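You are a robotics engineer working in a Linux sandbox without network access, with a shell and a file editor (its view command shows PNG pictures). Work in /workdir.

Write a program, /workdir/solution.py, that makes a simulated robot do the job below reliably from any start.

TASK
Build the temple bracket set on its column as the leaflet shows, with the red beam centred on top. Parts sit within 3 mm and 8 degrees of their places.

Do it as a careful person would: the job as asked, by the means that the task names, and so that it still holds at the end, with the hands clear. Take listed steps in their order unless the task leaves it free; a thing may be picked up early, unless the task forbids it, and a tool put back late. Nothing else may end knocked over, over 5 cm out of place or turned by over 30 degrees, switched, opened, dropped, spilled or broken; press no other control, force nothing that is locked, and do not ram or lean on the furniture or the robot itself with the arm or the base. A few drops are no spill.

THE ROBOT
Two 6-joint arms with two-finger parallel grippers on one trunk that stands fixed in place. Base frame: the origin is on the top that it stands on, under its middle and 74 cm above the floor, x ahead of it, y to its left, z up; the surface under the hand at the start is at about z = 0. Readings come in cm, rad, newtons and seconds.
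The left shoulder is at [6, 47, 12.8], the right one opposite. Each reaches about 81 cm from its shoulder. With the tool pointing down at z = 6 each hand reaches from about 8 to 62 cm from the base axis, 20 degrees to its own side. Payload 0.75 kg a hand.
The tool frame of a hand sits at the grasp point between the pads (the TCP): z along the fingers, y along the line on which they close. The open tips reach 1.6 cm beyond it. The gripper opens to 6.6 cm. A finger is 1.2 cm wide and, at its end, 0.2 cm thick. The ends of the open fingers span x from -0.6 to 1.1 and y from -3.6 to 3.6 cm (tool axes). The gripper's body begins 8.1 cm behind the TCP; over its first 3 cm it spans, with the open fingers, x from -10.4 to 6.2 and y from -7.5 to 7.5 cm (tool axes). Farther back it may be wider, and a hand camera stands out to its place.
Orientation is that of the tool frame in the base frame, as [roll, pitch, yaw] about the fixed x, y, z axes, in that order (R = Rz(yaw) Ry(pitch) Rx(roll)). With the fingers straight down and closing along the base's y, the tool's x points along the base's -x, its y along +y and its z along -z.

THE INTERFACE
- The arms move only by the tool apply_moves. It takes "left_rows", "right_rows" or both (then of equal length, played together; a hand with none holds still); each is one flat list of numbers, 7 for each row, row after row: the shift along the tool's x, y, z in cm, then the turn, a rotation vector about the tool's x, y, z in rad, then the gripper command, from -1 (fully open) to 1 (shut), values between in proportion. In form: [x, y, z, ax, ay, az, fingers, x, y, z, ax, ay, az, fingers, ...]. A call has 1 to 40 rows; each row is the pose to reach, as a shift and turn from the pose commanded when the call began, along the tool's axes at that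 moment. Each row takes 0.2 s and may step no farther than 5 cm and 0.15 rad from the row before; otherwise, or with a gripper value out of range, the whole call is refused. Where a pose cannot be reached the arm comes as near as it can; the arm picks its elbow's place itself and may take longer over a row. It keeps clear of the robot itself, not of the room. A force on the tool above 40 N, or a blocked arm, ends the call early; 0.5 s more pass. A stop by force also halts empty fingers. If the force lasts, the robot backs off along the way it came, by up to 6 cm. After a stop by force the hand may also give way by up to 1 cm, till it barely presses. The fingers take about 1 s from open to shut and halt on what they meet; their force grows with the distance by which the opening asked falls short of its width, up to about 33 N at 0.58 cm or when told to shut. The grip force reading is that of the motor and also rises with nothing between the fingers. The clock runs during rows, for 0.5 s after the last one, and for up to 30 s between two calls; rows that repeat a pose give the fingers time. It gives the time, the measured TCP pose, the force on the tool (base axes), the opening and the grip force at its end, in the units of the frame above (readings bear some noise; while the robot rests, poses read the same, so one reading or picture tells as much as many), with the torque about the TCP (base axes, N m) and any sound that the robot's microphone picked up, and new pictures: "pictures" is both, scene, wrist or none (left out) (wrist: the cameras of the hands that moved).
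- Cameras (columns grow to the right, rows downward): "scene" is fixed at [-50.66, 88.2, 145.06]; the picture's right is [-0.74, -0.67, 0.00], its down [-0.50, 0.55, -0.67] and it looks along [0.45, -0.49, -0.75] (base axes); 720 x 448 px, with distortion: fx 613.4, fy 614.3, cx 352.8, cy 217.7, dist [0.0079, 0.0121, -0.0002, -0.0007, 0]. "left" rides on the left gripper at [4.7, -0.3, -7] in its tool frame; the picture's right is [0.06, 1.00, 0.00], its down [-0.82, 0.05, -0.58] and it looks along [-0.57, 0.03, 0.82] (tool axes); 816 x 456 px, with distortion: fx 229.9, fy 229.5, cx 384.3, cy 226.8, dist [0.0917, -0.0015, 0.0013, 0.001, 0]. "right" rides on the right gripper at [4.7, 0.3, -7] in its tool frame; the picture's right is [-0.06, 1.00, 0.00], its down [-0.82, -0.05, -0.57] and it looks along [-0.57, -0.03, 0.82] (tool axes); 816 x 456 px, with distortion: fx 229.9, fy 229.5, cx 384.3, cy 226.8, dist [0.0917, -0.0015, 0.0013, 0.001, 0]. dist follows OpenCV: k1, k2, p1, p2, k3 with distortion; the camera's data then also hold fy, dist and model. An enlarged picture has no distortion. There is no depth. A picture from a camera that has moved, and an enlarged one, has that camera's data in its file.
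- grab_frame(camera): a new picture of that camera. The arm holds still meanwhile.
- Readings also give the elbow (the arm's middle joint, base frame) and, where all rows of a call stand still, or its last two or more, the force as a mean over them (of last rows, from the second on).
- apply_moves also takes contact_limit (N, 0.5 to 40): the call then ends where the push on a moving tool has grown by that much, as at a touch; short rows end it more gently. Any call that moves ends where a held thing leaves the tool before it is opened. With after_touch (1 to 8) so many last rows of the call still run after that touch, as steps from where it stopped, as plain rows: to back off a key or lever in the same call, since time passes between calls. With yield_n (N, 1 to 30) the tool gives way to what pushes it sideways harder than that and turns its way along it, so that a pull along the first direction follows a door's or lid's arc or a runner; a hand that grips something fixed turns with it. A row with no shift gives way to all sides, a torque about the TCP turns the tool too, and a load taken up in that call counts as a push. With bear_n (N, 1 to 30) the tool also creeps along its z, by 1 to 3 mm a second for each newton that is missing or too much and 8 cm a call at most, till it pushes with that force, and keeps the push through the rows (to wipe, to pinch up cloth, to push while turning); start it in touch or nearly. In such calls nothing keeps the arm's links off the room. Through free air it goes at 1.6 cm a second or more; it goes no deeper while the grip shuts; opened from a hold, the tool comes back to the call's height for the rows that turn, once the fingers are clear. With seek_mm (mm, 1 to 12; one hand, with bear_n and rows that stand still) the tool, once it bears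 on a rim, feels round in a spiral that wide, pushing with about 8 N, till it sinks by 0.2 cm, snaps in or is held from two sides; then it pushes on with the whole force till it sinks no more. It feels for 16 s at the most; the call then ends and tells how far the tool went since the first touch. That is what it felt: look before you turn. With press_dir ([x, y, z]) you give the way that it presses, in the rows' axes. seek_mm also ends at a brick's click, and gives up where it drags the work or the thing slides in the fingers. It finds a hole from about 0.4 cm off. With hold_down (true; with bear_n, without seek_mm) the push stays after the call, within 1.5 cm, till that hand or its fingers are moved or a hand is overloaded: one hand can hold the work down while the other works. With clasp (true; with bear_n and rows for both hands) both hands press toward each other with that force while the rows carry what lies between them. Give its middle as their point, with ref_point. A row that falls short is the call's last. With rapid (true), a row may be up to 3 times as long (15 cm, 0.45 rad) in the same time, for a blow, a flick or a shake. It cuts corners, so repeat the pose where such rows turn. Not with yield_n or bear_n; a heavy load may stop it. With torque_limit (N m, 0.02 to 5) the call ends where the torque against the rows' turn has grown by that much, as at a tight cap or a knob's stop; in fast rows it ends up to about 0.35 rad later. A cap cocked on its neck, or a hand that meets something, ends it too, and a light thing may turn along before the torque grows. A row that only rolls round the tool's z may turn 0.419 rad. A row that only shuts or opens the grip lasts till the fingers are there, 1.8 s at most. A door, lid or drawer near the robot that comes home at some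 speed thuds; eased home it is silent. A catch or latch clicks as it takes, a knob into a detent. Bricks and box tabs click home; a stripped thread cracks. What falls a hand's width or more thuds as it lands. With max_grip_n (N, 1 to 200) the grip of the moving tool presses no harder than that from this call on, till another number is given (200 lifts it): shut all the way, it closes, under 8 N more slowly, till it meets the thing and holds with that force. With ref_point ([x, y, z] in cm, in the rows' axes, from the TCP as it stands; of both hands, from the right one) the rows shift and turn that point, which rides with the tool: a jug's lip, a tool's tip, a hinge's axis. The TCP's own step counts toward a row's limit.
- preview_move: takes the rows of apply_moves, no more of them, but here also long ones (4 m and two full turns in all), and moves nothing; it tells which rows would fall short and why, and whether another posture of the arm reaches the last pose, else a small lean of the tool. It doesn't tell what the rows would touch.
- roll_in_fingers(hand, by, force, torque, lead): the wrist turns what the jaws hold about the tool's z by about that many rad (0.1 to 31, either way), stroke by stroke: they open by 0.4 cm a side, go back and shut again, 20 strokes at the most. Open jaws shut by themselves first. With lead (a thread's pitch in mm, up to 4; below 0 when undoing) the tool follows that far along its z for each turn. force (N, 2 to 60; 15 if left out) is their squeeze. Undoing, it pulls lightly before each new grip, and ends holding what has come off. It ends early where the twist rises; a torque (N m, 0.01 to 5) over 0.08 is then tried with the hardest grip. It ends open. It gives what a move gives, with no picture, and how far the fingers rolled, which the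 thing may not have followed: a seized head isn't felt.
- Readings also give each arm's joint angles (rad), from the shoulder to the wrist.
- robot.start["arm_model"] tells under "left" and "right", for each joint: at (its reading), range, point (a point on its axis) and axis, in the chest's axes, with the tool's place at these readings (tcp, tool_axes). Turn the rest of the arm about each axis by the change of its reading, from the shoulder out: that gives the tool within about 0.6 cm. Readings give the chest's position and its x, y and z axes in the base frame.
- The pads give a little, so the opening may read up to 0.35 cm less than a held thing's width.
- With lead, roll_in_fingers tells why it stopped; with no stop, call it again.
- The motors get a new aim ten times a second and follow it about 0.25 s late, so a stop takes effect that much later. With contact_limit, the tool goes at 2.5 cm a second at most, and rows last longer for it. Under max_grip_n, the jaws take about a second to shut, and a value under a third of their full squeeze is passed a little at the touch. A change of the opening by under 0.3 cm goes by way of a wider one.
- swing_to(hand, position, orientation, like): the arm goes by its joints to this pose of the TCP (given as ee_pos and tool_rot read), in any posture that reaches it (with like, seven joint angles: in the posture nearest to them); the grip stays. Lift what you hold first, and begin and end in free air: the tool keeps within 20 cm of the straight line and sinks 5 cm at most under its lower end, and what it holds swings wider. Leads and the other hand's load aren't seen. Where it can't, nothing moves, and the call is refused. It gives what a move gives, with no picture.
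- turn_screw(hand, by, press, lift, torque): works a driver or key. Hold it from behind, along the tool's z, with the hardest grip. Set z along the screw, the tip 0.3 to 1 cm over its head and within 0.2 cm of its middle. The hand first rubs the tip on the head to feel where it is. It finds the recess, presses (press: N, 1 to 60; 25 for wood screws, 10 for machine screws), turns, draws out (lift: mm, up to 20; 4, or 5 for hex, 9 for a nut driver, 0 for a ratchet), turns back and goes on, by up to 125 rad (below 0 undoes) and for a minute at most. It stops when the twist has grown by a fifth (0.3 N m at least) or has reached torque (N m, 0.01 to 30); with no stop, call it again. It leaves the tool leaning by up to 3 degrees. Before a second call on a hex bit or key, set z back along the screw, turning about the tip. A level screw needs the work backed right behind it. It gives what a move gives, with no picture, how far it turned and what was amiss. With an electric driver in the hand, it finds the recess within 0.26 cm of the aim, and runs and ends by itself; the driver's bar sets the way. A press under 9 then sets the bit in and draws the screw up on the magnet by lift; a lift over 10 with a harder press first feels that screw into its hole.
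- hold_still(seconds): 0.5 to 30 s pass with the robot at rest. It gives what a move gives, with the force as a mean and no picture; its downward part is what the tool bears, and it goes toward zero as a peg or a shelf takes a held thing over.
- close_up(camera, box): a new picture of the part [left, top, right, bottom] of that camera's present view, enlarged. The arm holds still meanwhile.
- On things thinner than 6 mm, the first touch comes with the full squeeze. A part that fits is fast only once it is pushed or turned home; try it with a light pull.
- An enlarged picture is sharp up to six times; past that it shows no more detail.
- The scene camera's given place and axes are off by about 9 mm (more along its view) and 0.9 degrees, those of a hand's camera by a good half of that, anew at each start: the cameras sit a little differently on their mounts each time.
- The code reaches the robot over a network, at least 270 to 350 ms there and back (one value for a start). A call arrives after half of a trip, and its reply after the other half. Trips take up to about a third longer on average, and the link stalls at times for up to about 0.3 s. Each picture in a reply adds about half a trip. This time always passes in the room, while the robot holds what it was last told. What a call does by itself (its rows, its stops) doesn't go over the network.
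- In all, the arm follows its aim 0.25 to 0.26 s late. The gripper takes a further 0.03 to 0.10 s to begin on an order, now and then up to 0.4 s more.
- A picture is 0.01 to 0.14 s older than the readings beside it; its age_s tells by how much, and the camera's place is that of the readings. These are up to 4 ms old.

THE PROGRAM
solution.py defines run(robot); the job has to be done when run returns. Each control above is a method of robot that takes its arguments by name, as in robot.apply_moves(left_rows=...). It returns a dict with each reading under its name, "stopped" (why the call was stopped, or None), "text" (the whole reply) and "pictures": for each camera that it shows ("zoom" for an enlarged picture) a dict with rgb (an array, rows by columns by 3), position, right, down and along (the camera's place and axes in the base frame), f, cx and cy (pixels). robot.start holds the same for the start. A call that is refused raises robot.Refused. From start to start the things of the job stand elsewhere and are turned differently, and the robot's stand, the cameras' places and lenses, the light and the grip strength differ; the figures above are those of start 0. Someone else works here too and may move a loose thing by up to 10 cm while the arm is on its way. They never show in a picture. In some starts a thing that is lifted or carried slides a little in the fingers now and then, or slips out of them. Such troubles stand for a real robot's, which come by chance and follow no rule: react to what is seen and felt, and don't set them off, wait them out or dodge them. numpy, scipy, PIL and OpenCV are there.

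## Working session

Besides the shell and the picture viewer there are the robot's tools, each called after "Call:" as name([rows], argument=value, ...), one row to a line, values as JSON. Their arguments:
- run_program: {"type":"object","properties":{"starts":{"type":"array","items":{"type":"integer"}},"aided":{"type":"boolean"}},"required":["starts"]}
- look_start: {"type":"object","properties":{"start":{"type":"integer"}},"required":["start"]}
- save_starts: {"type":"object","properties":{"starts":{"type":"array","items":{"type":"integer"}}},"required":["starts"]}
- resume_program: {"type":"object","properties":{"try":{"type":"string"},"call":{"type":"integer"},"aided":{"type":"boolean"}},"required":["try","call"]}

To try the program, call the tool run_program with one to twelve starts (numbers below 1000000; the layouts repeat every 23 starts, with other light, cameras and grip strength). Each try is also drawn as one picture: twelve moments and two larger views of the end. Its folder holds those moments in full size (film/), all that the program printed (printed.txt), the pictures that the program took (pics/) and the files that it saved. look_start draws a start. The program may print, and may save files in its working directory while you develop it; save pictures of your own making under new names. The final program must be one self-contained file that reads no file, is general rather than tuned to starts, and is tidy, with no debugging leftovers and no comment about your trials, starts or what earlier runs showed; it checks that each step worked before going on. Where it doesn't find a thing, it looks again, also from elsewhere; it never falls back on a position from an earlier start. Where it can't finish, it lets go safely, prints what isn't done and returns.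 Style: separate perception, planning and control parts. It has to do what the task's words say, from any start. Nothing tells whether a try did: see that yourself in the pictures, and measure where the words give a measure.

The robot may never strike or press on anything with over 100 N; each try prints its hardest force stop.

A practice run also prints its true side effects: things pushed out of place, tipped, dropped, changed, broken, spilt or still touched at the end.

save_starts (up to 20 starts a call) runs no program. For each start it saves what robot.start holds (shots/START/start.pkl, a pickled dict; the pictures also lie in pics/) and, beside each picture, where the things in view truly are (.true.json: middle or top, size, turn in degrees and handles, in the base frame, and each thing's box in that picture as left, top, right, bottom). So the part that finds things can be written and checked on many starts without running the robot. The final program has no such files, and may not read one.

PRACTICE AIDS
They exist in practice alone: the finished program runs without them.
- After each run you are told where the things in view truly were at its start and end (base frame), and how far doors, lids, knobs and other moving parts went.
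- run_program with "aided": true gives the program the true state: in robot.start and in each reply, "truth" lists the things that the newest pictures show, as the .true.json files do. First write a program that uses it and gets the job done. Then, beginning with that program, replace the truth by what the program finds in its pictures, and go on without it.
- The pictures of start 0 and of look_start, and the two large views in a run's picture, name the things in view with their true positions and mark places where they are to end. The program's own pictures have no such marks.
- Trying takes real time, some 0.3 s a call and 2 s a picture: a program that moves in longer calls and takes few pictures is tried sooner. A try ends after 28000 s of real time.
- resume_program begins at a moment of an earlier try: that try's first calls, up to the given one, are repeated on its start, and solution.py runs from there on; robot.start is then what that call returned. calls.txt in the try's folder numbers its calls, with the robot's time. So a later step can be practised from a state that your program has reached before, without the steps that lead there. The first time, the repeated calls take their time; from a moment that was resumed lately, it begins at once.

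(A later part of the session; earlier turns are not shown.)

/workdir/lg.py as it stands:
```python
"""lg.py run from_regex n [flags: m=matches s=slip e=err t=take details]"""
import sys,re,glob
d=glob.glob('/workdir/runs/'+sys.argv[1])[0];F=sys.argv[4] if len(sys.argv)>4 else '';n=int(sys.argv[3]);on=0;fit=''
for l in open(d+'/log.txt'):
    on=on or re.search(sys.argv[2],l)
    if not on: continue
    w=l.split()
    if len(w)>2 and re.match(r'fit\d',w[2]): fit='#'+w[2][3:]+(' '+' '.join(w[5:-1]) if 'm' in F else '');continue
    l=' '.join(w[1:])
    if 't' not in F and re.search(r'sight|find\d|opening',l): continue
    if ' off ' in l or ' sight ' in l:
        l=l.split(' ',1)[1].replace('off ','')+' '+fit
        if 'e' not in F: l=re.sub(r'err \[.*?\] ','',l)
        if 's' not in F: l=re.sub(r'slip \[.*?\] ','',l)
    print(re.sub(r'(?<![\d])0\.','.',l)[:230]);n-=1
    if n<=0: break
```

Call:
run_program(starts=[212])

```text
start 212: the program ran to its end; ended at 862 s after 676 calls; force stops 0; side effects: none; picture: runs/042_start212/film.png
truly, at the start (base frame, cm): stone-footed column middle [35.3, -10.7, 4.5], turned -102.0 degrees; large bearing block middle [21.5, -16.5, 1.8], turned 21.0 degrees; short reddish arm middle [13.5, 19.8, 1.6], turned 145.0 degrees; short black arm middle [26.1, 7.9, 1.6], turned 50.0 degrees; long reddish arm middle [34.7, 22.5, 1.6], turned -90.0 degrees; long black arm middle [42.1, 17.0, 1.6], turned -107.0 degrees; small bearing block middle [13.5, -12.1, 1.2], turned 29.0 degrees; small bearing block middle [20.3, -8.7, 1.2], turned -89.0 degrees; small bearing block middle [38.2, -22.0, 1.2], turned -90.0 degrees; small bearing block middle [30.4, -40.8, 1.2], turned 15.0 degrees; small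 bearing block middle [38.3, -37.9, 1.2], turned 123.0 degrees; small bearing block middle [24.8, -43.2, 1.2], turned 58.0 degrees; small bearing block middle [49.8, -36.4, 1.2], turned -162.0 degrees; eave beam middle [47.3, -11.9, 1.2], turned 98.0 degrees; arch panel middle [39.8, 53.6, 6.5], turned 0.0 degrees; lattice panel middle [39.8, 49.2, 6.5], turned 0.0 degrees
truly, at the end (base frame, cm): stone-footed column middle [35.3, -10.7, 4.5], turned -102.0 degrees; large bearing block middle [35.3, -10.7, 9.6], turned 168.0 degrees; short reddish arm middle [35.3, -10.7, 11.4], turned 78.0 degrees; short black arm middle [35.3, -10.7, 11.4], turned -12.0 degrees; long reddish arm middle [35.3, -10.8, 15.3], turned 78.0 degrees; long black arm middle [35.3, -10.7, 15.3], turned -12.0 degrees; small bearing block middle [36.4, -5.5, 13.5], turned 78.0 degrees; small bearing block middle [40.5, -11.8, 13.6], turned -12.0 degrees; small bearing block middle [30.2, -9.6, 13.6], turned -12.0 degrees; small bearing block middle [33.4, -19.6, 17.4], turned 78.0 degrees; small bearing block middle [35.2, -10.7, 17.4], turned 78.0 degrees; small bearing block middle [37.1, -1.9, 17.4], turned 78.0 degrees; small bearing block middle [34.2, -15.9, 13.5], turned -102.0 degrees; eave beam middle [35.2, -10.6, 18.8], turned 78.0 degrees; plain panel middle [39.8, 44.8, 6.5], turned 0.0 degrees; lattice panel middle [39.8, 49.2, 6.5], turned 0.0 degrees
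```

```bash
cd /workdir && python3 st.py 042; python3 lg.py 042_start212 'INSPECT 4' 14 tsm | cut -c1-200
```

```text
042_start212 L 1r+ 2l+ 3r++ 4r+ 5r+ 6r+ 7r+ 8l+ sd 9r++ 10r+ 11r+ 12r+ 13r+ END 862.0 c676 cpu110
c231 INSPECT 4 True [-.06 .01 -.01|-.0 .0 .6]
c233 TAKE right sb [19.9 -8.1 -. ] tilt 0 cost 6.9 lean 30 roll 0 at [. . 1.6] spot None
c235 find9 p 93 sb 1.00 (13.3 -11.7 30 t0); sb .99 (20.0 -8.3 91 t0)
sight True tool [1.46 -.05 -2.61|.4 .2 -.3] #142 sb 78:.99
sight True tool [-.03 -.03 -.04|.8 .1 -.3] #143 sb 102:1.00
c248 opening 3.0
c248 INSERT 5 right
[.16 -.03 4.32|1.3 -.7 -1.0] slip [-.08 .05 -.18|-.9 -.3 -.8] #148 97 c 144:.91 lb 116:.90 sra 143:.96 sba 128:.95 sb 103:.95 sb 84:.59
[.10 -.01 1.88|.2 .1 -.1] slip [-.07 .06 -.19|-1.0 -.4 -.8] #153 99 c 138:.89 lb 113:.93 sra 117:.93 sba 128:.89 sb 73:.84 sb 84:.66
c254 LINEUP .60 (0, 0)
[-.05 .00 .93|.3 .4 -.2] slip [-.07 .06 -.18|-1.0 -.3 -.8] #158 101 c 138:.90 lb 133:.91 sra 106:.91 sba 132:.79 sb 63:.80 sb 91:.63
[-.04 -.02 .99|.8 .2 -.4] slip [-.07 .05 -.18|-.9 -.2 -.7] #163 103 c 137:.93 lb 143:.88 sra 113:.91 sba 120:.87 sb 62:.81 sb 90:.62
[.01 -.09 .25|1.7 -.0 -.5] slip [-.08 .05 -.16|-.9 -.1 -.8] #168 105 c 139:.93 lb 119:.93 sra 99:.88 sba 118:.85 sb 52:.82 sb 94:.68
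c270 DIP .60 True
```

Call:
run_program(starts=[234,235,236,237,238,239,240,241,242,243,244,245])

```text
start 234: the program ran to its end; ended at 1105 s after 903 calls; force stops 0; side effects: none; picture: runs/043_start234/film.png
truly, at the start (base frame, cm): stone-footed column middle [40.2, -15.6, 4.5], turned -106.0 degrees; large bearing block middle [32.4, 2.8, 1.8], turned -106.0 degrees; short reddish arm middle [62.5, 9.9, 1.6], turned -48.0 degrees; short black arm middle [27.6, 20.9, 1.6], turned 146.0 degrees; long reddish arm middle [47.2, 5.1, 1.6], turned -83.0 degrees; long black arm middle [25.4, -6.7, 1.6], turned -94.0 degrees; small bearing block middle [46.0, -27.4, 1.2], turned 173.0 degrees; small bearing block middle [40.3, -34.4, 1.2], turned -36.0 degrees; small bearing block middle [27.8, -35.9, 1.2], turned 139.0 degrees; small bearing block middle [26.5, -44.3, 1.2], turned 146.0 degrees; small bearing block middle [38.5, -27.8, 1.2], turned -33.0 degrees; small bearing block middle [19.9, -38.3, 1.2], turned 140.0 degrees; small bearing block middle [14.3, -59.5, 1.2], turned 55.0 degrees; eave beam middle [39.9, -51.5, 1.2], turned -76.0 degrees; arch panel middle [39.8, 43.6, 6.5], turned 0.0 degrees; lattice panel middle [39.8, 48.0, 6.5], turned 0.0 degrees
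truly, at the end (base frame, cm): stone-footed column middle [40.2, -15.6, 4.5], turned -106.0 degrees; large bearing block middle [40.2, -15.6, 9.6], turned -106.0 degrees; short reddish arm middle [40.2, -15.5, 11.4], turned -106.0 degrees; short black arm middle [40.2, -15.6, 11.4], turned 165.0 degrees; long reddish arm middle [40.2, -15.5, 15.3], turned -106.0 degrees; long black arm middle [40.2, -15.6, 15.3], turned -16.0 degrees; small bearing block middle [45.2, -17.0, 13.6], turned -15.0 degrees; small bearing block middle [41.7, -10.4, 13.5], turned -106.0 degrees; small bearing block middle [40.2, -15.6, 17.4], turned 74.0 degrees; small bearing block middle [38.7, -20.7, 13.5], turned 74.0 degrees; small bearing block middle [35.0, -14.1, 13.6], turned 164.0 degrees; small bearing block middle [42.7, -6.8, 17.4], turned 74.0 degrees; small bearing block middle [37.8, -24.2, 17.4], turned 74.0 degrees; eave beam middle [40.2, -15.6, 18.8], turned 74.0 degrees; arch panel middle [39.8, 43.6, 6.5], turned 0.0 degrees; lattice panel middle [39.8, 48.0, 6.5], turned 0.0 degrees
Setback: the right arm was stopped: stopped in row 1 (right hand): the held thing left the tool; the commanded pose is now the measured one

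start 235: the program ran to its end; ended at 866 s after 692 calls; force stops 0; side effects: none; picture: runs/043_start235/film.png
truly, at the start (base frame, cm): stone-footed column middle [35.3, -10.7, 4.5], turned -102.0 degrees; large bearing block middle [21.5, -16.5, 1.8], turned 21.0 degrees; short reddish arm middle [13.5, 19.8, 1.6], turned 145.0 degrees; short black arm middle [26.1, 7.9, 1.6], turned 50.0 degrees; long reddish arm middle [34.7, 22.5, 1.6], turned -90.0 degrees; long black arm middle [42.1, 17.0, 1.6], turned -107.0 degrees; small bearing block middle [13.5, -12.1, 1.2], turned 29.0 degrees; small bearing block middle [20.3, -8.7, 1.2], turned -89.0 degrees; small bearing block middle [38.2, -22.0, 1.2], turned -90.0 degrees; small bearing block middle [30.4, -40.8, 1.2], turned 15.0 degrees; small bearing block middle [38.3, -37.9, 1.2], turned 123.0 degrees; small bearing block middle [24.8, -43.2, 1.2], turned 58.0 degrees; small bearing block middle [49.8, -36.4, 1.2], turned -162.0 degrees; eave beam middle [47.3, -11.9, 1.2], turned 98.0 degrees; leaflet middle [63.8, -10.0, 13.3], turned -92.0 degrees
truly, at the end (base frame, cm): stone-footed column middle [35.3, -10.7, 4.5], turned -102.0 degrees; large bearing block middle [35.2, -10.7, 9.6], turned 168.0 degrees; short reddish arm middle [35.2, -10.7, 11.4], turned -102.0 degrees; short black arm middle [35.2, -10.7, 11.4], turned 168.0 degrees; long reddish arm middle [35.3, -10.7, 15.3], turned 78.0 degrees; long black arm middle [35.3, -10.7, 15.3], turned -12.0 degrees; small bearing block middle [36.3, -5.5, 13.5], turned -102.0 degrees; small bearing block middle [40.4, -11.8, 13.6], turned -12.0 degrees; small bearing block middle [30.0, -9.6, 13.6], turned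 -12.0 degrees; small bearing block middle [37.1, -1.9, 17.4], turned -102.0 degrees; small bearing block middle [34.2, -15.9, 13.5], turned 78.0 degrees; small bearing block middle [33.5, -19.5, 17.4], turned -102.0 degrees; small bearing block middle [35.3, -10.7, 17.4], turned -102.0 degrees; eave beam middle [35.3, -10.8, 18.8], turned 78.0 degrees; plain panel middle [39.8, 44.8, 6.5], turned 0.0 degrees; lattice panel middle [39.8, 49.2, 6.5], turned 0.0 degrees
Setback: the short reddish arm is not where it was
Setback: the small block and its seat do not show clearly
Setback: the small block and its seat do not show clearly

start 236: the program ran to its end; ended at 970 s after 739 calls; force stops 0; side effects: none; picture: runs/043_start236/film.png
truly, at the start (base frame, cm): stone-footed column middle [40.1, -18.7, 4.5], turned 20.0 degrees; large bearing block middle [23.7, -0.3, 1.8], turned -101.0 degrees; short reddish arm middle [17.6, 17.3, 1.6], turned -92.0 degrees; short black arm middle [28.4, 14.7, 1.6], turned -102.0 degrees; long reddish arm middle [38.8, 23.5, 1.6], turned 87.0 degrees; long black arm middle [44.9, 13.6, 1.6], turned -84.0 degrees; small bearing block middle [38.1, 7.3, 1.2], turned -42.0 degrees; small bearing block middle [35.8, -0.8, 1.2], turned -73.0 degrees; small bearing block middle [30.0, -7.7, 1.2], turned -142.0 degrees; small bearing block middle [22.2, -10.6, 1.2], turned 82.0 degrees; small bearing block middle [37.5, -40.8, 1.2], turned 137.0 degrees; small bearing block middle [27.7, -47.8, 1.2], turned -117.0 degrees; small bearing block middle [19.4, -40.1, 1.2], turned 48.0 degrees; eave beam middle [46.6, -43.4, 1.2], turned -82.0 degrees; leaflet middle [64.0, -7.6, 13.3], turned -87.0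 degrees; censer lid middle [28.3, 39.0, 1.5], turned -90.0 degrees
truly, at the end (base frame, cm): stone-footed column middle [40.1, -18.7, 4.5], turned 20.0 degrees; large bearing block middle [40.1, -18.7, 9.6], turned -161.0 degrees; short reddish arm middle [40.1, -18.7, 11.4], turned -160.0 degrees; short black arm middle [40.1, -18.7, 11.4], turned -70.0 degrees; long reddish arm middle [40.1, -18.6, 15.3], turned 20.0 degrees; long black arm middle [40.0, -18.6, 15.3], turned -70.0 degrees; small bearing block middle [31.6, -21.6, 17.4], turned -160.0 degrees; small bearing block middle [41.8, -23.7, 13.6], turned -70.0 degrees; small bearing block middle [38.3, -13.7, 13.6], turned -70.0 degrees; small bearing block middle [45.1, -16.9, 13.5], turned 20.0 degrees; small bearing block middle [35.1, -20.4, 13.5], turned 19.0 degrees; small bearing block middle [40.1, -18.6, 17.4], turned -160.0 degrees; small bearing block middle [48.6, -15.6, 17.4], turned -160.0 degrees; eave beam middle [40.1, -18.7, 18.8], turned 20.0 degrees; plain panel middle [39.8, 44.8, 6.5], turned 0.0 degrees; lattice panel middle [39.8, 49.2, 6.5], turned 0.0 degrees

start 237: the program ran to its end; ended at 834 s after 723 calls; force stops 0; side effects: none; picture: runs/043_start237/film.png
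truly, at the start (base frame, cm): stone-footed column middle [42.7, -20.9, 4.5], turned -177.0 degrees; large bearing block middle [40.7, 7.0, 1.8], turned 117.0 degrees; short reddish arm middle [20.9, 4.7, 1.6], turned 100.0 degrees; short black arm middle [44.9, 24.1, 1.6], turned -63.0 degrees; long reddish arm middle [30.2, -2.7, 1.6], turned 76.0 degrees; long black arm middle [12.9, 6.2, 1.6], turned 75.0 degrees; small bearing block middle [37.8, -1.7, 1.2], turned 134.0 degrees; small bearing block middle [20.3, -30.0, 1.2], turned -10.0 degrees; small bearing block middle [31.2, -50.6, 1.2], turned -5.0 degrees; small bearing block middle [38.0, -48.9, 1.2], turned 131.0 degrees; small bearing block middle [41.4, -35.4, 1.2], turned 65.0 degrees; small bearing block middle [21.6, -24.1, 1.2], turned -50.0 degrees; small bearing block middle [22.0, -41.1, 1.2], turned -11.0 degrees; eave beam middle [48.7, -47.2, 1.2], turned 93.0 degrees; censer lid middle [28.3, 34.0, 1.5], turned -90.0 degrees; leaf halo middle [39.8, 35.2, 6.6], turned 0.0 degrees
truly, at the end (base frame, cm): stone-footed column middle [42.7, -20.9, 4.5], turned -177.0 degrees; large bearing block middle [42.7, -21.0, 9.6], turned 93.0 degrees; short reddish arm middle [42.6, -20.9, 11.4], turned 3.0 degrees; short black arm middle [42.7, -21.0, 11.4], turned -87.0 degrees; long reddish arm middle [42.7, -20.9, 15.3], turned 3.0 degrees; long black arm middle [42.7, -20.9, 15.3], turned 93.0 degrees; small bearing block middle [43.0, -26.2, 13.6], turned 93.0 degrees; small bearing block middle [51.7, -20.5, 17.4], turned -177.0 degrees; small bearing block middle [37.3, -21.3, 13.5], turned -177.0 degrees; small bearing block middle [42.7, -20.9, 17.4], turned 3.0 degrees; small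 bearing block middle [42.4, -15.7, 13.6], turned 93.0 degrees; small bearing block middle [48.0, -20.7, 13.5], turned -177.0 degrees; small bearing block middle [33.7, -21.3, 17.4], turned -177.0 degrees; eave beam middle [42.8, -20.9, 18.8], turned 3.0 degrees; arch panel middle [39.8, 48.6, 6.5], turned 0.0 degrees; lattice panel middle [39.8, 44.2, 6.5], turned 0.0 degrees

start 238: the program ran to its end; ended at 973 s after 725 calls; force stops 0; side effects: none; picture: runs/043_start238/film.png
truly, at the start (base frame, cm): stone-footed column middle [41.3, -0.2, 4.5], turned -158.0 degrees; large bearing block middle [31.0, -13.7, 1.8], turned -67.0 degrees; short reddish arm middle [21.3, 0.9, 1.6], turned 107.0 degrees; short black arm middle [32.4, 19.9, 1.6], turned -83.0 degrees; long reddish arm middle [42.8, 19.0, 1.6], turned -111.0 degrees; long black arm middle [10.7, 22.3, 1.6], turned 149.0 degrees; small bearing block middle [19.1, -17.8, 1.2], turned -143.0 degrees; small bearing block middle [28.5, -40.9, 1.2], turned -47.0 degrees; small bearing block middle [43.6, -18.0, 1.2], turned -56.0 degrees; small bearing block middle [30.9, -28.8, 1.2], turned 57.0 degrees; small bearing block middle [17.8, -33.9, 1.2], turned 12.0 degrees; small bearing block middle [46.8, -52.5, 1.2], turned 115.0 degrees; small bearing block middle [20.9, -45.4, 1.2], turned -6.0 degrees; eave beam middle [49.9, -41.8, 1.2], turned -9.0 degrees; lattice panel middle [39.8, 49.2, 6.5], turned 0.0 degrees; plain panel middle [39.8, 44.8, 6.5], turned 0.0 degrees
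truly, at the end (base frame, cm): stone-footed column middle [41.3, -0.2, 4.5], turned -158.0 degrees; large bearing block middle [41.4, -0.2, 9.6], turned -69.0 degrees; short reddish arm middle [41.4, -0.3, 11.4], turned 21.0 degrees; short black arm middle [41.4, -0.3, 11.4], turned 110.0 degrees; long reddish arm middle [41.4, -0.3, 15.3], turned 21.0 degrees; long black arm middle [41.4, -0.3, 15.3], turned 111.0 degrees; small bearing block middle [36.4, -2.2, 13.5], turned 21.0 degrees; small bearing block middle [43.2, -5.2, 13.6], turned -69.0 degrees; small bearing block middle [39.5, 4.7, 13.6], turned -70.0 degrees; small bearing block middle [46.3, 1.6, 13.5], turned 21.0 degrees; small bearing block middle [41.4, -0.3, 17.4], turned -159.0 degrees; small bearing block middle [33.1, -3.6, 17.4], turned -158.0 degrees; small bearing block middle [49.8, 3.0, 17.4], turned -158.0 degrees; eave beam middle [41.3, -0.3, 18.8], turned 22.0 degrees; plain panel middle [39.8, 44.8, 6.5], turned 0.0 degrees; lattice panel middle [39.8, 49.2, 6.5], turned 0.0 degrees

start 239: the program ran to its end; ended at 920 s after 707 calls; force stops 0; side effects: none; picture: runs/043_start239/film.png
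truly, at the start (base frame, cm): stone-footed column middle [40.5, -1.3, 4.5], turned 6.0 degrees; large bearing block middle [32.1, -27.1, 1.8], turned 95.0 degrees; short reddish arm middle [17.6, -4.9, 1.6], turned -176.0 degrees; short black arm middle [23.0, 17.1, 1.6], turned -70.0 degrees; long reddish arm middle [38.2, 19.2, 1.6], turned 128.0 degrees; long black arm middle [61.0, 21.7, 1.6], turned -80.0 degrees; small bearing block middle [36.7, -11.7, 1.2], turned -95.0 degrees; small bearing block middle [42.2, -15.7, 1.2], turned 110.0 degrees; small bearing block middle [27.8, -42.1, 1.2], turned -96.0 degrees; small bearing block middle [30.3, -13.5, 1.2], turned 169.0 degrees; small bearing block middle [18.9, -14.9, 1.2], turned 50.0 degrees; small bearing block middle [25.5, -19.3, 1.2], turned -79.0 degrees; small bearing block middle [48.6, -40.3, 1.2], turned -36.0 degrees; eave beam middle [48.3, -23.9, 1.2], turned -88.0 degrees; leaflet middle [64.1, -18.1, 13.3], turned -93.0 degrees; leaf halo middle [39.8, 40.2, 6.6], turned 0.0 degrees
truly, at the end (base frame, cm): stone-footed column middle [40.5, -1.3, 4.5], turned 6.0 degrees; large bearing block middle [40.5, -1.3, 9.6], turned -84.0 degrees; short reddish arm middle [40.5, -1.3, 11.4], turned 6.0 degrees; short black arm middle [40.5, -1.3, 11.4], turned -83.0 degrees; long reddish arm middle [40.6, -1.3, 15.3], turned 6.0 degrees; long black arm middle [40.6, -1.3, 15.3], turned -83.0 degrees; small bearing block middle [41.1, -6.6, 13.6], turned -83.0 degrees; small bearing block middle [45.7, -0.7, 13.5], turned 6.0 degrees; small bearing block middle [35.2, -1.8, 13.5], turned -174.0 degrees; small bearing block middle [39.9, 3.9, 13.6], turned -83.0 degrees; small bearing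 block middle [31.7, -2.2, 17.4], turned 6.0 degrees; small bearing block middle [40.6, -1.2, 17.4], turned 6.0 degrees; small bearing block middle [49.6, -0.3, 17.4], turned -174.0 degrees; eave beam middle [40.6, -1.2, 18.8], turned -174.0 degrees; plain panel middle [39.8, 44.7, 6.5], turned 0.0 degrees; leaf halo middle [39.8, 40.2, 6.6], turned 0.0 degrees
Setback: the small block is not where it was
Setback: the small block does not show under the hand
Setback: the small block is not where it was

start 240: the program ran to its end; ended at 1018 s after 854 calls; force stops 0; side effects: none; picture: runs/043_start240/film.png
truly, at the start (base frame, cm): stone-footed column middle [38.3, -16.5, 4.5], turned -54.0 degrees; large bearing block middle [29.5, 0.8, 1.8], turned 159.0 degrees; short reddish arm middle [18.0, 5.4, 1.6], turned 64.0 degrees; short black arm middle [31.9, 13.4, 1.6], turned 89.0 degrees; long reddish arm middle [37.5, 18.1, 1.6], turned 80.0 degrees; long black arm middle [45.0, 6.2, 1.6], turned -93.0 degrees; small bearing block middle [25.8, -40.2, 1.2], turned 38.0 degrees; small bearing block middle [29.2, -31.2, 1.2], turned -127.0 degrees; small bearing block middle [43.7, -29.6, 1.2], turned -120.0 degrees; small bearing block middle [18.7, -42.5, 1.2], turned -60.0 degrees; small bearing block middle [25.9, -11.6, 1.2], turned 171.0 degrees; small bearing block middle [20.1, -23.6, 1.2], turned 60.0 degrees; small bearing block middle [47.8, -47.7, 1.2], turned 16.0 degrees; eave beam middle [31.3, -54.6, 1.2], turned 166.0 degrees; arch panel middle [34.8, 48.6, 6.5], turned 0.0 degrees; lattice panel middle [34.8, 44.2, 6.5], turned 0.0 degrees
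truly, at the end (base frame, cm): stone-footed column middle [38.3, -16.5, 4.5], turned -54.0 degrees; large bearing block middle [38.4, -16.5, 9.6], turned -144.0 degrees; short reddish arm middle [38.3, -16.5, 11.4], turned -54.0 degrees; short black arm middle [38.3, -16.5, 11.4], turned 36.0 degrees; long reddish arm middle [38.3, -16.5, 15.3], turned 126.0 degrees; long black arm middle [38.3, -16.5, 15.3], turned 36.0 degrees; small bearing block middle [33.0, -9.3, 17.4], turned 127.0 degrees; small bearing block middle [35.1, -12.2, 13.5], turned -54.0 degrees; small bearing block middle [42.6, -13.3, 13.6], turned -144.0 degrees; small bearing block middle [43.7, -23.7, 17.4], turned -54.0 degrees; small bearing block middle [34.0, -19.6, 13.6], turned -144.0 degrees; small bearing block middle [41.4, -20.8, 13.5], turned 126.0 degrees; small bearing block middle [38.4, -16.5, 17.4], turned 126.0 degrees; eave beam middle [38.4, -16.5, 18.8], turned -53.0 degrees; arch panel middle [34.8, 48.6, 6.5], turned 0.0 degrees; lattice panel middle [34.8, 44.2, 6.5], turned 0.0 degrees

start 241: the program ran to its end; ended at 895 s after 676 calls; force stops 0; side effects: none; picture: runs/043_start241/film.png
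truly, at the start (base frame, cm): stone-footed column middle [19.6, -7.1, 4.5], turned 7.0 degrees; large bearing block middle [24.4, 6.0, 1.8], turned 162.0 degrees; short reddish arm middle [8.2, 16.2, 1.6], turned 138.0 degrees; short black arm middle [25.2, 15.3, 1.6], turned -152.0 degrees; long reddish arm middle [37.2, 15.8, 1.6], turned 88.0 degrees; long black arm middle [46.4, 7.9, 1.6], turned -61.0 degrees; small bearing block middle [41.2, -41.9, 1.2], turned 134.0 degrees; small bearing block middle [44.7, -15.1, 1.2], turned -23.0 degrees; small bearing block middle [48.6, -47.6, 1.2], turned 91.0 degrees; small bearing block middle [33.0, -23.8, 1.2], turned -20.0 degrees; small bearing block middle [33.9, -29.6, 1.2], turned -34.0 degrees; small bearing block middle [21.6, -30.3, 1.2], turned 83.0 degrees; small bearing block middle [29.3, -54.0, 1.2], turned -36.0 degrees; eave beam middle [52.6, -35.7, 1.2], turned 173.0 degrees; lattice panel middle [39.8, 49.2, 6.5], turned 0.0 degrees; arch panel middle [39.8, 53.6, 6.5], turned 0.0 degrees
truly, at the end (base frame, cm): stone-footed column middle [19.6, -7.1, 4.5], turned 7.0 degrees; large bearing block middle [19.6, -7.1, 9.6], turned -174.0 degrees; short reddish arm middle [19.6, -7.1, 11.4], turned -174.0 degrees; short black arm middle [19.7, -7.1, 11.4], turned 96.0 degrees; long reddish arm middle [19.8, -7.2, 15.3], turned 6.0 degrees; long black arm middle [19.7, -7.2, 15.3], turned -84.0 degrees; small bearing block middle [24.9, -6.6, 13.5], turned 6.0 degrees; small bearing block middle [19.8, -7.1, 17.4], turned -173.0 degrees; small bearing block middle [20.3, -12.4, 13.6], turned 96.0 degrees; small bearing block middle [19.1, -1.8, 13.6], turned -84.0 degrees; small bearing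 block middle [14.4, -7.7, 13.5], turned -174.0 degrees; small bearing block middle [28.8, -6.1, 17.4], turned -173.0 degrees; small bearing block middle [10.9, -8.2, 17.4], turned -173.0 degrees; eave beam middle [19.7, -7.2, 18.8], turned -173.0 degrees; plain panel middle [39.8, 44.7, 6.5], turned 0.0 degrees; lattice panel middle [39.8, 49.2, 6.5], turned 0.0 degrees
Setback: the short reddish arm is not where it was

start 242: the program ran to its end; ended at 838 s after 686 calls; force stops 0; side effects: none; picture: runs/043_start242/film.png
truly, at the start (base frame, cm): stone-footed column middle [27.2, -3.2, 4.5], turned 173.0 degrees; large bearing block middle [10.9, -18.8, 1.8], turned -69.0 degrees; short reddish arm middle [11.5, 16.7, 1.6], turned 113.0 degrees; short black arm middle [25.3, 7.5, 1.6], turned 178.0 degrees; long reddish arm middle [40.3, 14.7, 1.6], turned -176.0 degrees; long black arm middle [48.2, -1.9, 1.6], turned -94.0 degrees; small bearing block middle [20.1, -52.4, 1.2], turned -15.0 degrees; small bearing block middle [27.0, -21.6, 1.2], turned 131.0 degrees; small bearing block middle [50.2, -23.4, 1.2], turned -147.0 degrees; small bearing block middle [41.6, -36.6, 1.2], turned 24.0 degrees; small bearing block middle [38.4, -10.6, 1.2], turned -162.0 degrees; small bearing block middle [23.6, -32.4, 1.2], turned -164.0 degrees; small bearing block middle [43.0, -24.0, 1.2], turned -160.0 degrees; eave beam middle [58.4, -37.8, 1.2], turned -5.0 degrees; lattice panel middle [39.8, 49.2, 6.5], turned 0.0 degrees; plain panel middle [39.8, 44.8, 6.5], turned 0.0 degrees
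truly, at the end (base frame, cm): stone-footed column middle [27.2, -3.2, 4.5], turned 173.0 degrees; large bearing block middle [27.1, -3.2, 9.6], turned 83.0 degrees; short reddish arm middle [27.1, -3.2, 11.4], turned -7.0 degrees; short black arm middle [27.2, -3.2, 11.4], turned 83.0 degrees; long reddish arm middle [27.1, -3.3, 15.3], turned 173.0 degrees; long black arm middle [27.2, -3.3, 15.3], turned -97.0 degrees; small bearing block middle [36.0, -4.3, 17.4], turned 173.0 degrees; small bearing block middle [27.8, 2.1, 13.6], turned 83.0 degrees; small bearing block middle [32.4, -3.9, 13.5], turned 173.0 degrees; small bearing block middle [21.9, -2.6, 13.5], turned 173.0 degrees; small bearing block middle [26.6, -8.4, 13.6], turned 83.0 degrees; small bearing block middle [18.2, -2.1, 17.4], turned -7.0 degrees; small bearing block middle [27.2, -3.3, 17.4], turned 173.0 degrees; eave beam middle [27.1, -3.3, 18.8], turned -7.0 degrees; plain panel middle [39.8, 44.8, 6.5], turned 0.0 degrees; lattice panel middle [39.8, 49.2, 6.5], turned 0.0 degrees
Setback: the left arm was stopped: stopped in row 1 (left hand): the held thing left the tool; the commanded pose is now the measured one

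start 243: the program ran to its end; ended at 812 s after 665 calls; force stops 0; side effects: none; picture: runs/043_start243/film.png
truly, at the start (base frame, cm): stone-footed column middle [18.1, -8.0, 4.5], turned -27.0 degrees; large bearing block middle [14.7, 7.6, 1.8], turned 6.0 degrees; short reddish arm middle [28.8, 11.7, 1.6], turned -61.0 degrees; short black arm middle [9.7, 22.2, 1.6], turned 175.0 degrees; long reddish arm middle [48.5, 21.6, 1.6], turned 121.0 degrees; long black arm middle [34.0, -12.8, 1.6], turned 102.0 degrees; small bearing block middle [34.4, -41.3, 1.2], turned -31.0 degrees; small bearing block middle [46.9, -20.4, 1.2], turned -71.0 degrees; small bearing block middle [26.9, -38.0, 1.2], turned 6.0 degrees; small bearing block middle [32.0, -55.6, 1.2], turned -30.0 degrees; small bearing block middle [25.3, -24.0, 1.2], turned 70.0 degrees; small bearing block middle [32.3, -31.0, 1.2], turned -144.0 degrees; small bearing block middle [43.0, -10.9, 1.2], turned 43.0 degrees; eave beam middle [43.7, -47.8, 1.2], turned 107.0 degrees; arch panel middle [39.8, 48.6, 6.5], turned 0.0 degrees; lattice panel middle [39.8, 44.2, 6.5], turned 0.0 degrees
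truly, at the end (base frame, cm): stone-footed column middle [18.1, -8.0, 4.5], turned -27.0 degrees; large bearing block middle [18.1, -8.0, 9.6], turned -27.0 degrees; short reddish arm middle [18.0, -8.1, 11.4], turned 153.0 degrees; short black arm middle [18.0, -8.0, 11.4], turned 63.0 degrees; long reddish arm middle [18.1, -8.1, 15.3], turned 153.0 degrees; long black arm middle [18.1, -8.1, 15.3], turned 63.0 degrees; small bearing block middle [20.5, -3.4, 13.6], turned -117.0 degrees; small bearing block middle [18.1, -8.1, 17.4], turned -27.0 degrees; small bearing block middle [10.0, -3.9, 17.4], turned -27.0 degrees; small bearing block middle [26.1, -12.2, 17.4], turned -27.0 degrees; small bearing block middle [15.6, -12.8, 13.6], turned 63.0 degrees; small bearing block middle [22.8, -10.5, 13.5], turned -27.0 degrees; small bearing block middle [13.3, -5.6, 13.5], turned 153.0 degrees; eave beam middle [18.1, -8.2, 18.8], turned 153.0 degrees; arch panel middle [39.8, 48.6, 6.5], turned 0.0 degrees; lattice panel middle [39.8, 44.2, 6.5], turned 0.0 degrees

start 244: the program ran to its end; ended at 969 s after 787 calls; force stops 0; side effects: none; picture: runs/043_start244/film.png
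truly, at the start (base frame, cm): stone-footed column middle [31.3, -14.4, 4.5], turned -133.0 degrees; large bearing block middle [52.9, 21.9, 1.8], turned 96.0 degrees; short reddish arm middle [6.6, 20.0, 1.6], turned -45.0 degrees; short black arm middle [28.8, 23.4, 1.6], turned 131.0 degrees; long reddish arm middle [45.8, 20.7, 1.6], turned 94.0 degrees; long black arm middle [40.2, 2.4, 1.6], turned -11.0 degrees; small bearing block middle [39.8, -39.5, 1.2], turned 64.0 degrees; small bearing block middle [16.2, -6.5, 1.2], turned -20.0 degrees; small bearing block middle [45.9, -23.6, 1.2], turned -137.0 degrees; small bearing block middle [43.9, -52.6, 1.2], turned 21.0 degrees; small bearing block middle [33.8, -41.4, 1.2], turned 118.0 degrees; small bearing block middle [24.5, -42.4, 1.2], turned 18.0 degrees; small bearing block middle [37.5, -52.4, 1.2], turned 170.0 degrees; eave beam middle [38.9, -31.9, 1.2], turned 173.0 degrees; lattice panel middle [39.8, 49.2, 6.5], turned 0.0 degrees; plain panel middle [39.8, 44.8, 6.5], turned 0.0 degrees
truly, at the end (base frame, cm): stone-footed column middle [31.3, -14.4, 4.5], turned -133.0 degrees; large bearing block middle [31.2, -14.4, 9.6], turned 47.0 degrees; short reddish arm middle [31.3, -14.3, 11.4], turned -133.0 degrees; short black arm middle [31.2, -14.3, 11.4], turned -43.0 degrees; long reddish arm middle [31.2, -14.3, 15.3], turned 47.0 degrees; long black arm middle [31.2, -14.2, 15.3], turned 137.0 degrees; small bearing block middle [27.6, -18.2, 13.5], turned 47.0 degrees; small bearing block middle [27.4, -10.7, 13.6], turned -43.0 degrees; small bearing block middle [35.1, -18.0, 13.6], turned -43.0 degrees; small bearing block middle [25.1, -20.8, 17.4], turned 47.0 degrees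; small bearing block middle [34.9, -10.4, 13.5], turned -133.0 degrees; small bearing block middle [31.2, -14.3, 17.4], turned 47.0 degrees; small bearing block middle [37.4, -7.7, 17.4], turned -133.0 degrees; eave beam middle [31.2, -14.4, 18.8], turned -133.0 degrees; plain panel middle [39.8, 44.8, 6.5], turned 0.0 degrees; lattice panel middle [39.8, 49.2, 6.5], turned 0.0 degrees
Setback: the long reddish arm does not sit right

start 245: the program ran to its end; ended at 1030 s after 760 calls; force stops 0; side effects: none; picture: runs/043_start245/film.png
truly, at the start (base frame, cm): stone-footed column middle [34.6, -6.8, 4.5], turned -66.0 degrees; large bearing block middle [19.4, 10.1, 1.8], turned -50.0 degrees; short reddish arm middle [16.0, 21.4, 1.6], turned 135.0 degrees; short black arm middle [35.3, 27.7, 1.6], turned -108.0 degrees; long reddish arm middle [42.8, 15.1, 1.6], turned -95.0 degrees; long black arm middle [48.7, 19.8, 1.6], turned 96.0 degrees; small bearing block middle [16.9, -13.4, 1.2], turned 76.0 degrees; small bearing block middle [15.3, -37.5, 1.2], turned -151.0 degrees; small bearing block middle [29.9, -44.7, 1.2], turned 146.0 degrees; small bearing block middle [18.2, -22.0, 1.2], turned -58.0 degrees; small bearing block middle [30.2, -39.1, 1.2], turned -9.0 degrees; small bearing block middle [35.9, -23.1, 1.2], turned 109.0 degrees; small bearing block middle [45.3, -20.1, 1.2], turned 34.0 degrees; eave beam middle [47.8, -36.9, 1.2], turned -99.0 degrees; leaflet middle [63.4, -6.6, 13.3], turned -90.0 degrees; leaf halo middle [39.8, 40.2, 6.6], turned 0.0 degrees
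truly, at the end (base frame, cm): stone-footed column middle [34.6, -6.8, 4.5], turned -66.0 degrees; large bearing block middle [34.7, -6.8, 9.6], turned -156.0 degrees; short reddish arm middle [34.7, -6.9, 11.4], turned 114.0 degrees; short black arm middle [34.7, -6.8, 11.4], turned 24.0 degrees; long reddish arm middle [34.7, -6.9, 15.3], turned -66.0 degrees; long black arm middle [34.7, -6.9, 15.3], turned 24.0 degrees; small bearing block middle [32.6, -2.0, 13.5], turned 114.0 degrees; small bearing block middle [38.5, -15.1, 17.4], turned 114.0 degrees; small bearing block middle [36.9, -11.7, 13.5], turned 114.0 degrees; small bearing block middle [31.1, 1.3, 17.4], turned 114.0 degrees; small bearing block middle [34.8, -6.8, 17.4], turned -66.0 degrees; small bearing block middle [29.9, -9.1, 13.6], turned -156.0 degrees; small bearing block middle [39.6, -4.7, 13.6], turned 24.0 degrees; eave beam middle [34.8, -6.9, 18.8], turned -66.0 degrees; plain panel middle [39.8, 44.8, 6.5], turned 0.0 degrees; lattice panel middle [39.8, 49.2, 6.5], turned 0.0 degrees
Setback: the right arm was stopped: stopped in row 10 (right hand): the held thing left the tool; the commanded pose is now the measured one
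```

```bash
cd /workdir && cp -r src bak/14 && ls && wc -l src/* && cat mk.sh && ls runs 2>/dev/null | tail -15
```

```text
acc.py
all_truth.txt
an1.py
an2.py
bak
bench.sh
bundle.py
colstat.py
crop.py
dev.py
devlayer.py
dimfit.py
dimfit2.py
dimfit3.py
ed.py
exp
hand_show.py
lg.py
light
log.txt
mk.sh
mk_walls.py
mont.py
o1.txt
o2.txt
pics
plot_layouts.py
pre.sh
rooms.pkl
rows.pkl
runs
shots
show.py
side_show.py
solution.py
src
st.py
st.sh
start0
t1.py
t2.py
t3.py
t_askew.py
t_askew2.py
t_askew3.py
t_band.py
t_band2.py
t_bench.py
t_berth.py
t_blk.py
t_bshow.py
t_cal.py
t_dist.py
t_drop.py
t_e10.py
t_e6.py
t_e7.py
t_e9.py
t_err.py
t_find.py
t_find2.py
t_finds.py
t_hover.py
t_idle.py
t_light.py
t_light2.py
t_mock.py
t_near.py
t_nudge.py
t_obs.py
t_obs2.py
t_plan.py
t_replay.py
t_room.py
t_room2.py
t_side.py
t_slips.py
t_susp.py
t_wall.py
t_wall2.py
t_wall3.py
unused.py
v
walls.pkl
walls.py
   194 src/a_head.py
   165 src/b_kit.py
   311 src/c_fit.py
   294 src/d_find.py
    57 src/e_room.py
    50 src/f_kin.py
   428 src/g_plan.py
   246 src/h_arm.py
   264 src/i_watch.py
   492 src/j_build.py
  2501 total
#!/bin/bash
cd /workdir; cat src/*.py > solution.py; if [ "$1" != final ]; then cat devlayer.py $1 >> solution.py; fi; python3 -c "import solution" && wc -l solution.py
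041_start232
041_start233
042_start212
043_start234
043_start235
043_start236
043_start237
043_start238
043_start239
043_start240
043_start241
043_start242
043_start243
043_start244
043_start245
```

```bash
cd /workdir && python3 st.py 043 2>&1 | cut -c1-220 | head -120
```

```text
043_start234 L8 1r+ sd 2r+ sd 3r++ 4r+ 5r+ 6r+ 7r+ sd 8r+ 9r++ 10r+ 11r+ sd [c804 SLIP] L 12r+ 13r+ END 1104.5 c903 cpu134
043_start235 L 1r+ [c53 moved] 2l+ 3r++ 4r+ 5r [c227 unclear] 5r [c231 unclear] sd 5r+ 6r+ 7r+ 8l+ sd 9r++ 10r+ 11r+ 12r+ 13r+ END 865.9 c692 cpu123
043_start236 L5 1r+ 2r+ 3r++ 4r+ 5r+ 6r+ 7r+ sd 8r+ sd 9r++ 10r+ 11r+ sd 12r+ 13r+ END 969.8 c739 cpu147
043_start237 L 1r+ 2r+ sd 3r++ 4r+ 5r+ 6r+ 7r+ 8r+ 9r+-++ 10r+ 11r+ 12r+ 13r+ END 834.0 c723 cpu105
043_start238 L4 1l+ 2r+ 3l++ 4r+ 5r+ 6r+ 7r+ sd 8r+ 9l++ 10r+ sd 11l+ 12r+ 13r+ END 972.9 c725 cpu126
043_start239 L4 1r+ 2r+ 3l++ 4r+ [c223 moved] 5r+ 6r+ [c307 nosight] 7r+ sd 8r+ 9l+++ 10r+ [c561 moved] L 11r+ 12r+ 13r+ END 920.1 c707 cpu124
043_start240 L8 1r+ 2r+ 3r+-++ 4r+ 5r+ 6r+ 7r+ 8r+ sd 9r++ 10r+ 11r+ sd 12r+ 13r+ END 1017.5 c854 cpu134
043_start241 L 1l+ [c68 moved] L 2l+ 3l+-++ 4r+ 5r+ 6r+ 7r+ 8r+ 9l++ 10r+ 11r+ 12r+ 13r+ END 895.2 c676 cpu121
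043_start242 L 1r+ 2l+ 3l [c108 SLIP] L 3l++ 4r+ 5r+ 6r+ 7r+ 8l+ 9r++ 10r+ 11r+ 12r+ 13r+ END 838.3 c686 cpu112
043_start243 L3 1l+ 2l+ 3l++ 4r+ 5r+ 6r+ 7r+ 8l+ 9r++ 10r+ 11r+ 12r+ 13r+ END 811.8 c665 cpu92
043_start244 L6 1l+ sd 2r+ 3l++ 4r+ 5r+ 6r+ 7r+ sd 8r+ [c465 notright] 8r+ 9r++ 10r+ 11r+ 12r+ 13r+ END 968.9 c787 cpu140
043_start245 L4 1r+ 2l+ sd 3r++ 4r+ 5r+ 6l+ 7r+ 8l+ sd 9r [c463 SLIP] L A24(0.96) 9r++ 10r+ 11r+ 12r+ 13r+ END 1030.3 c760 cpu199
```

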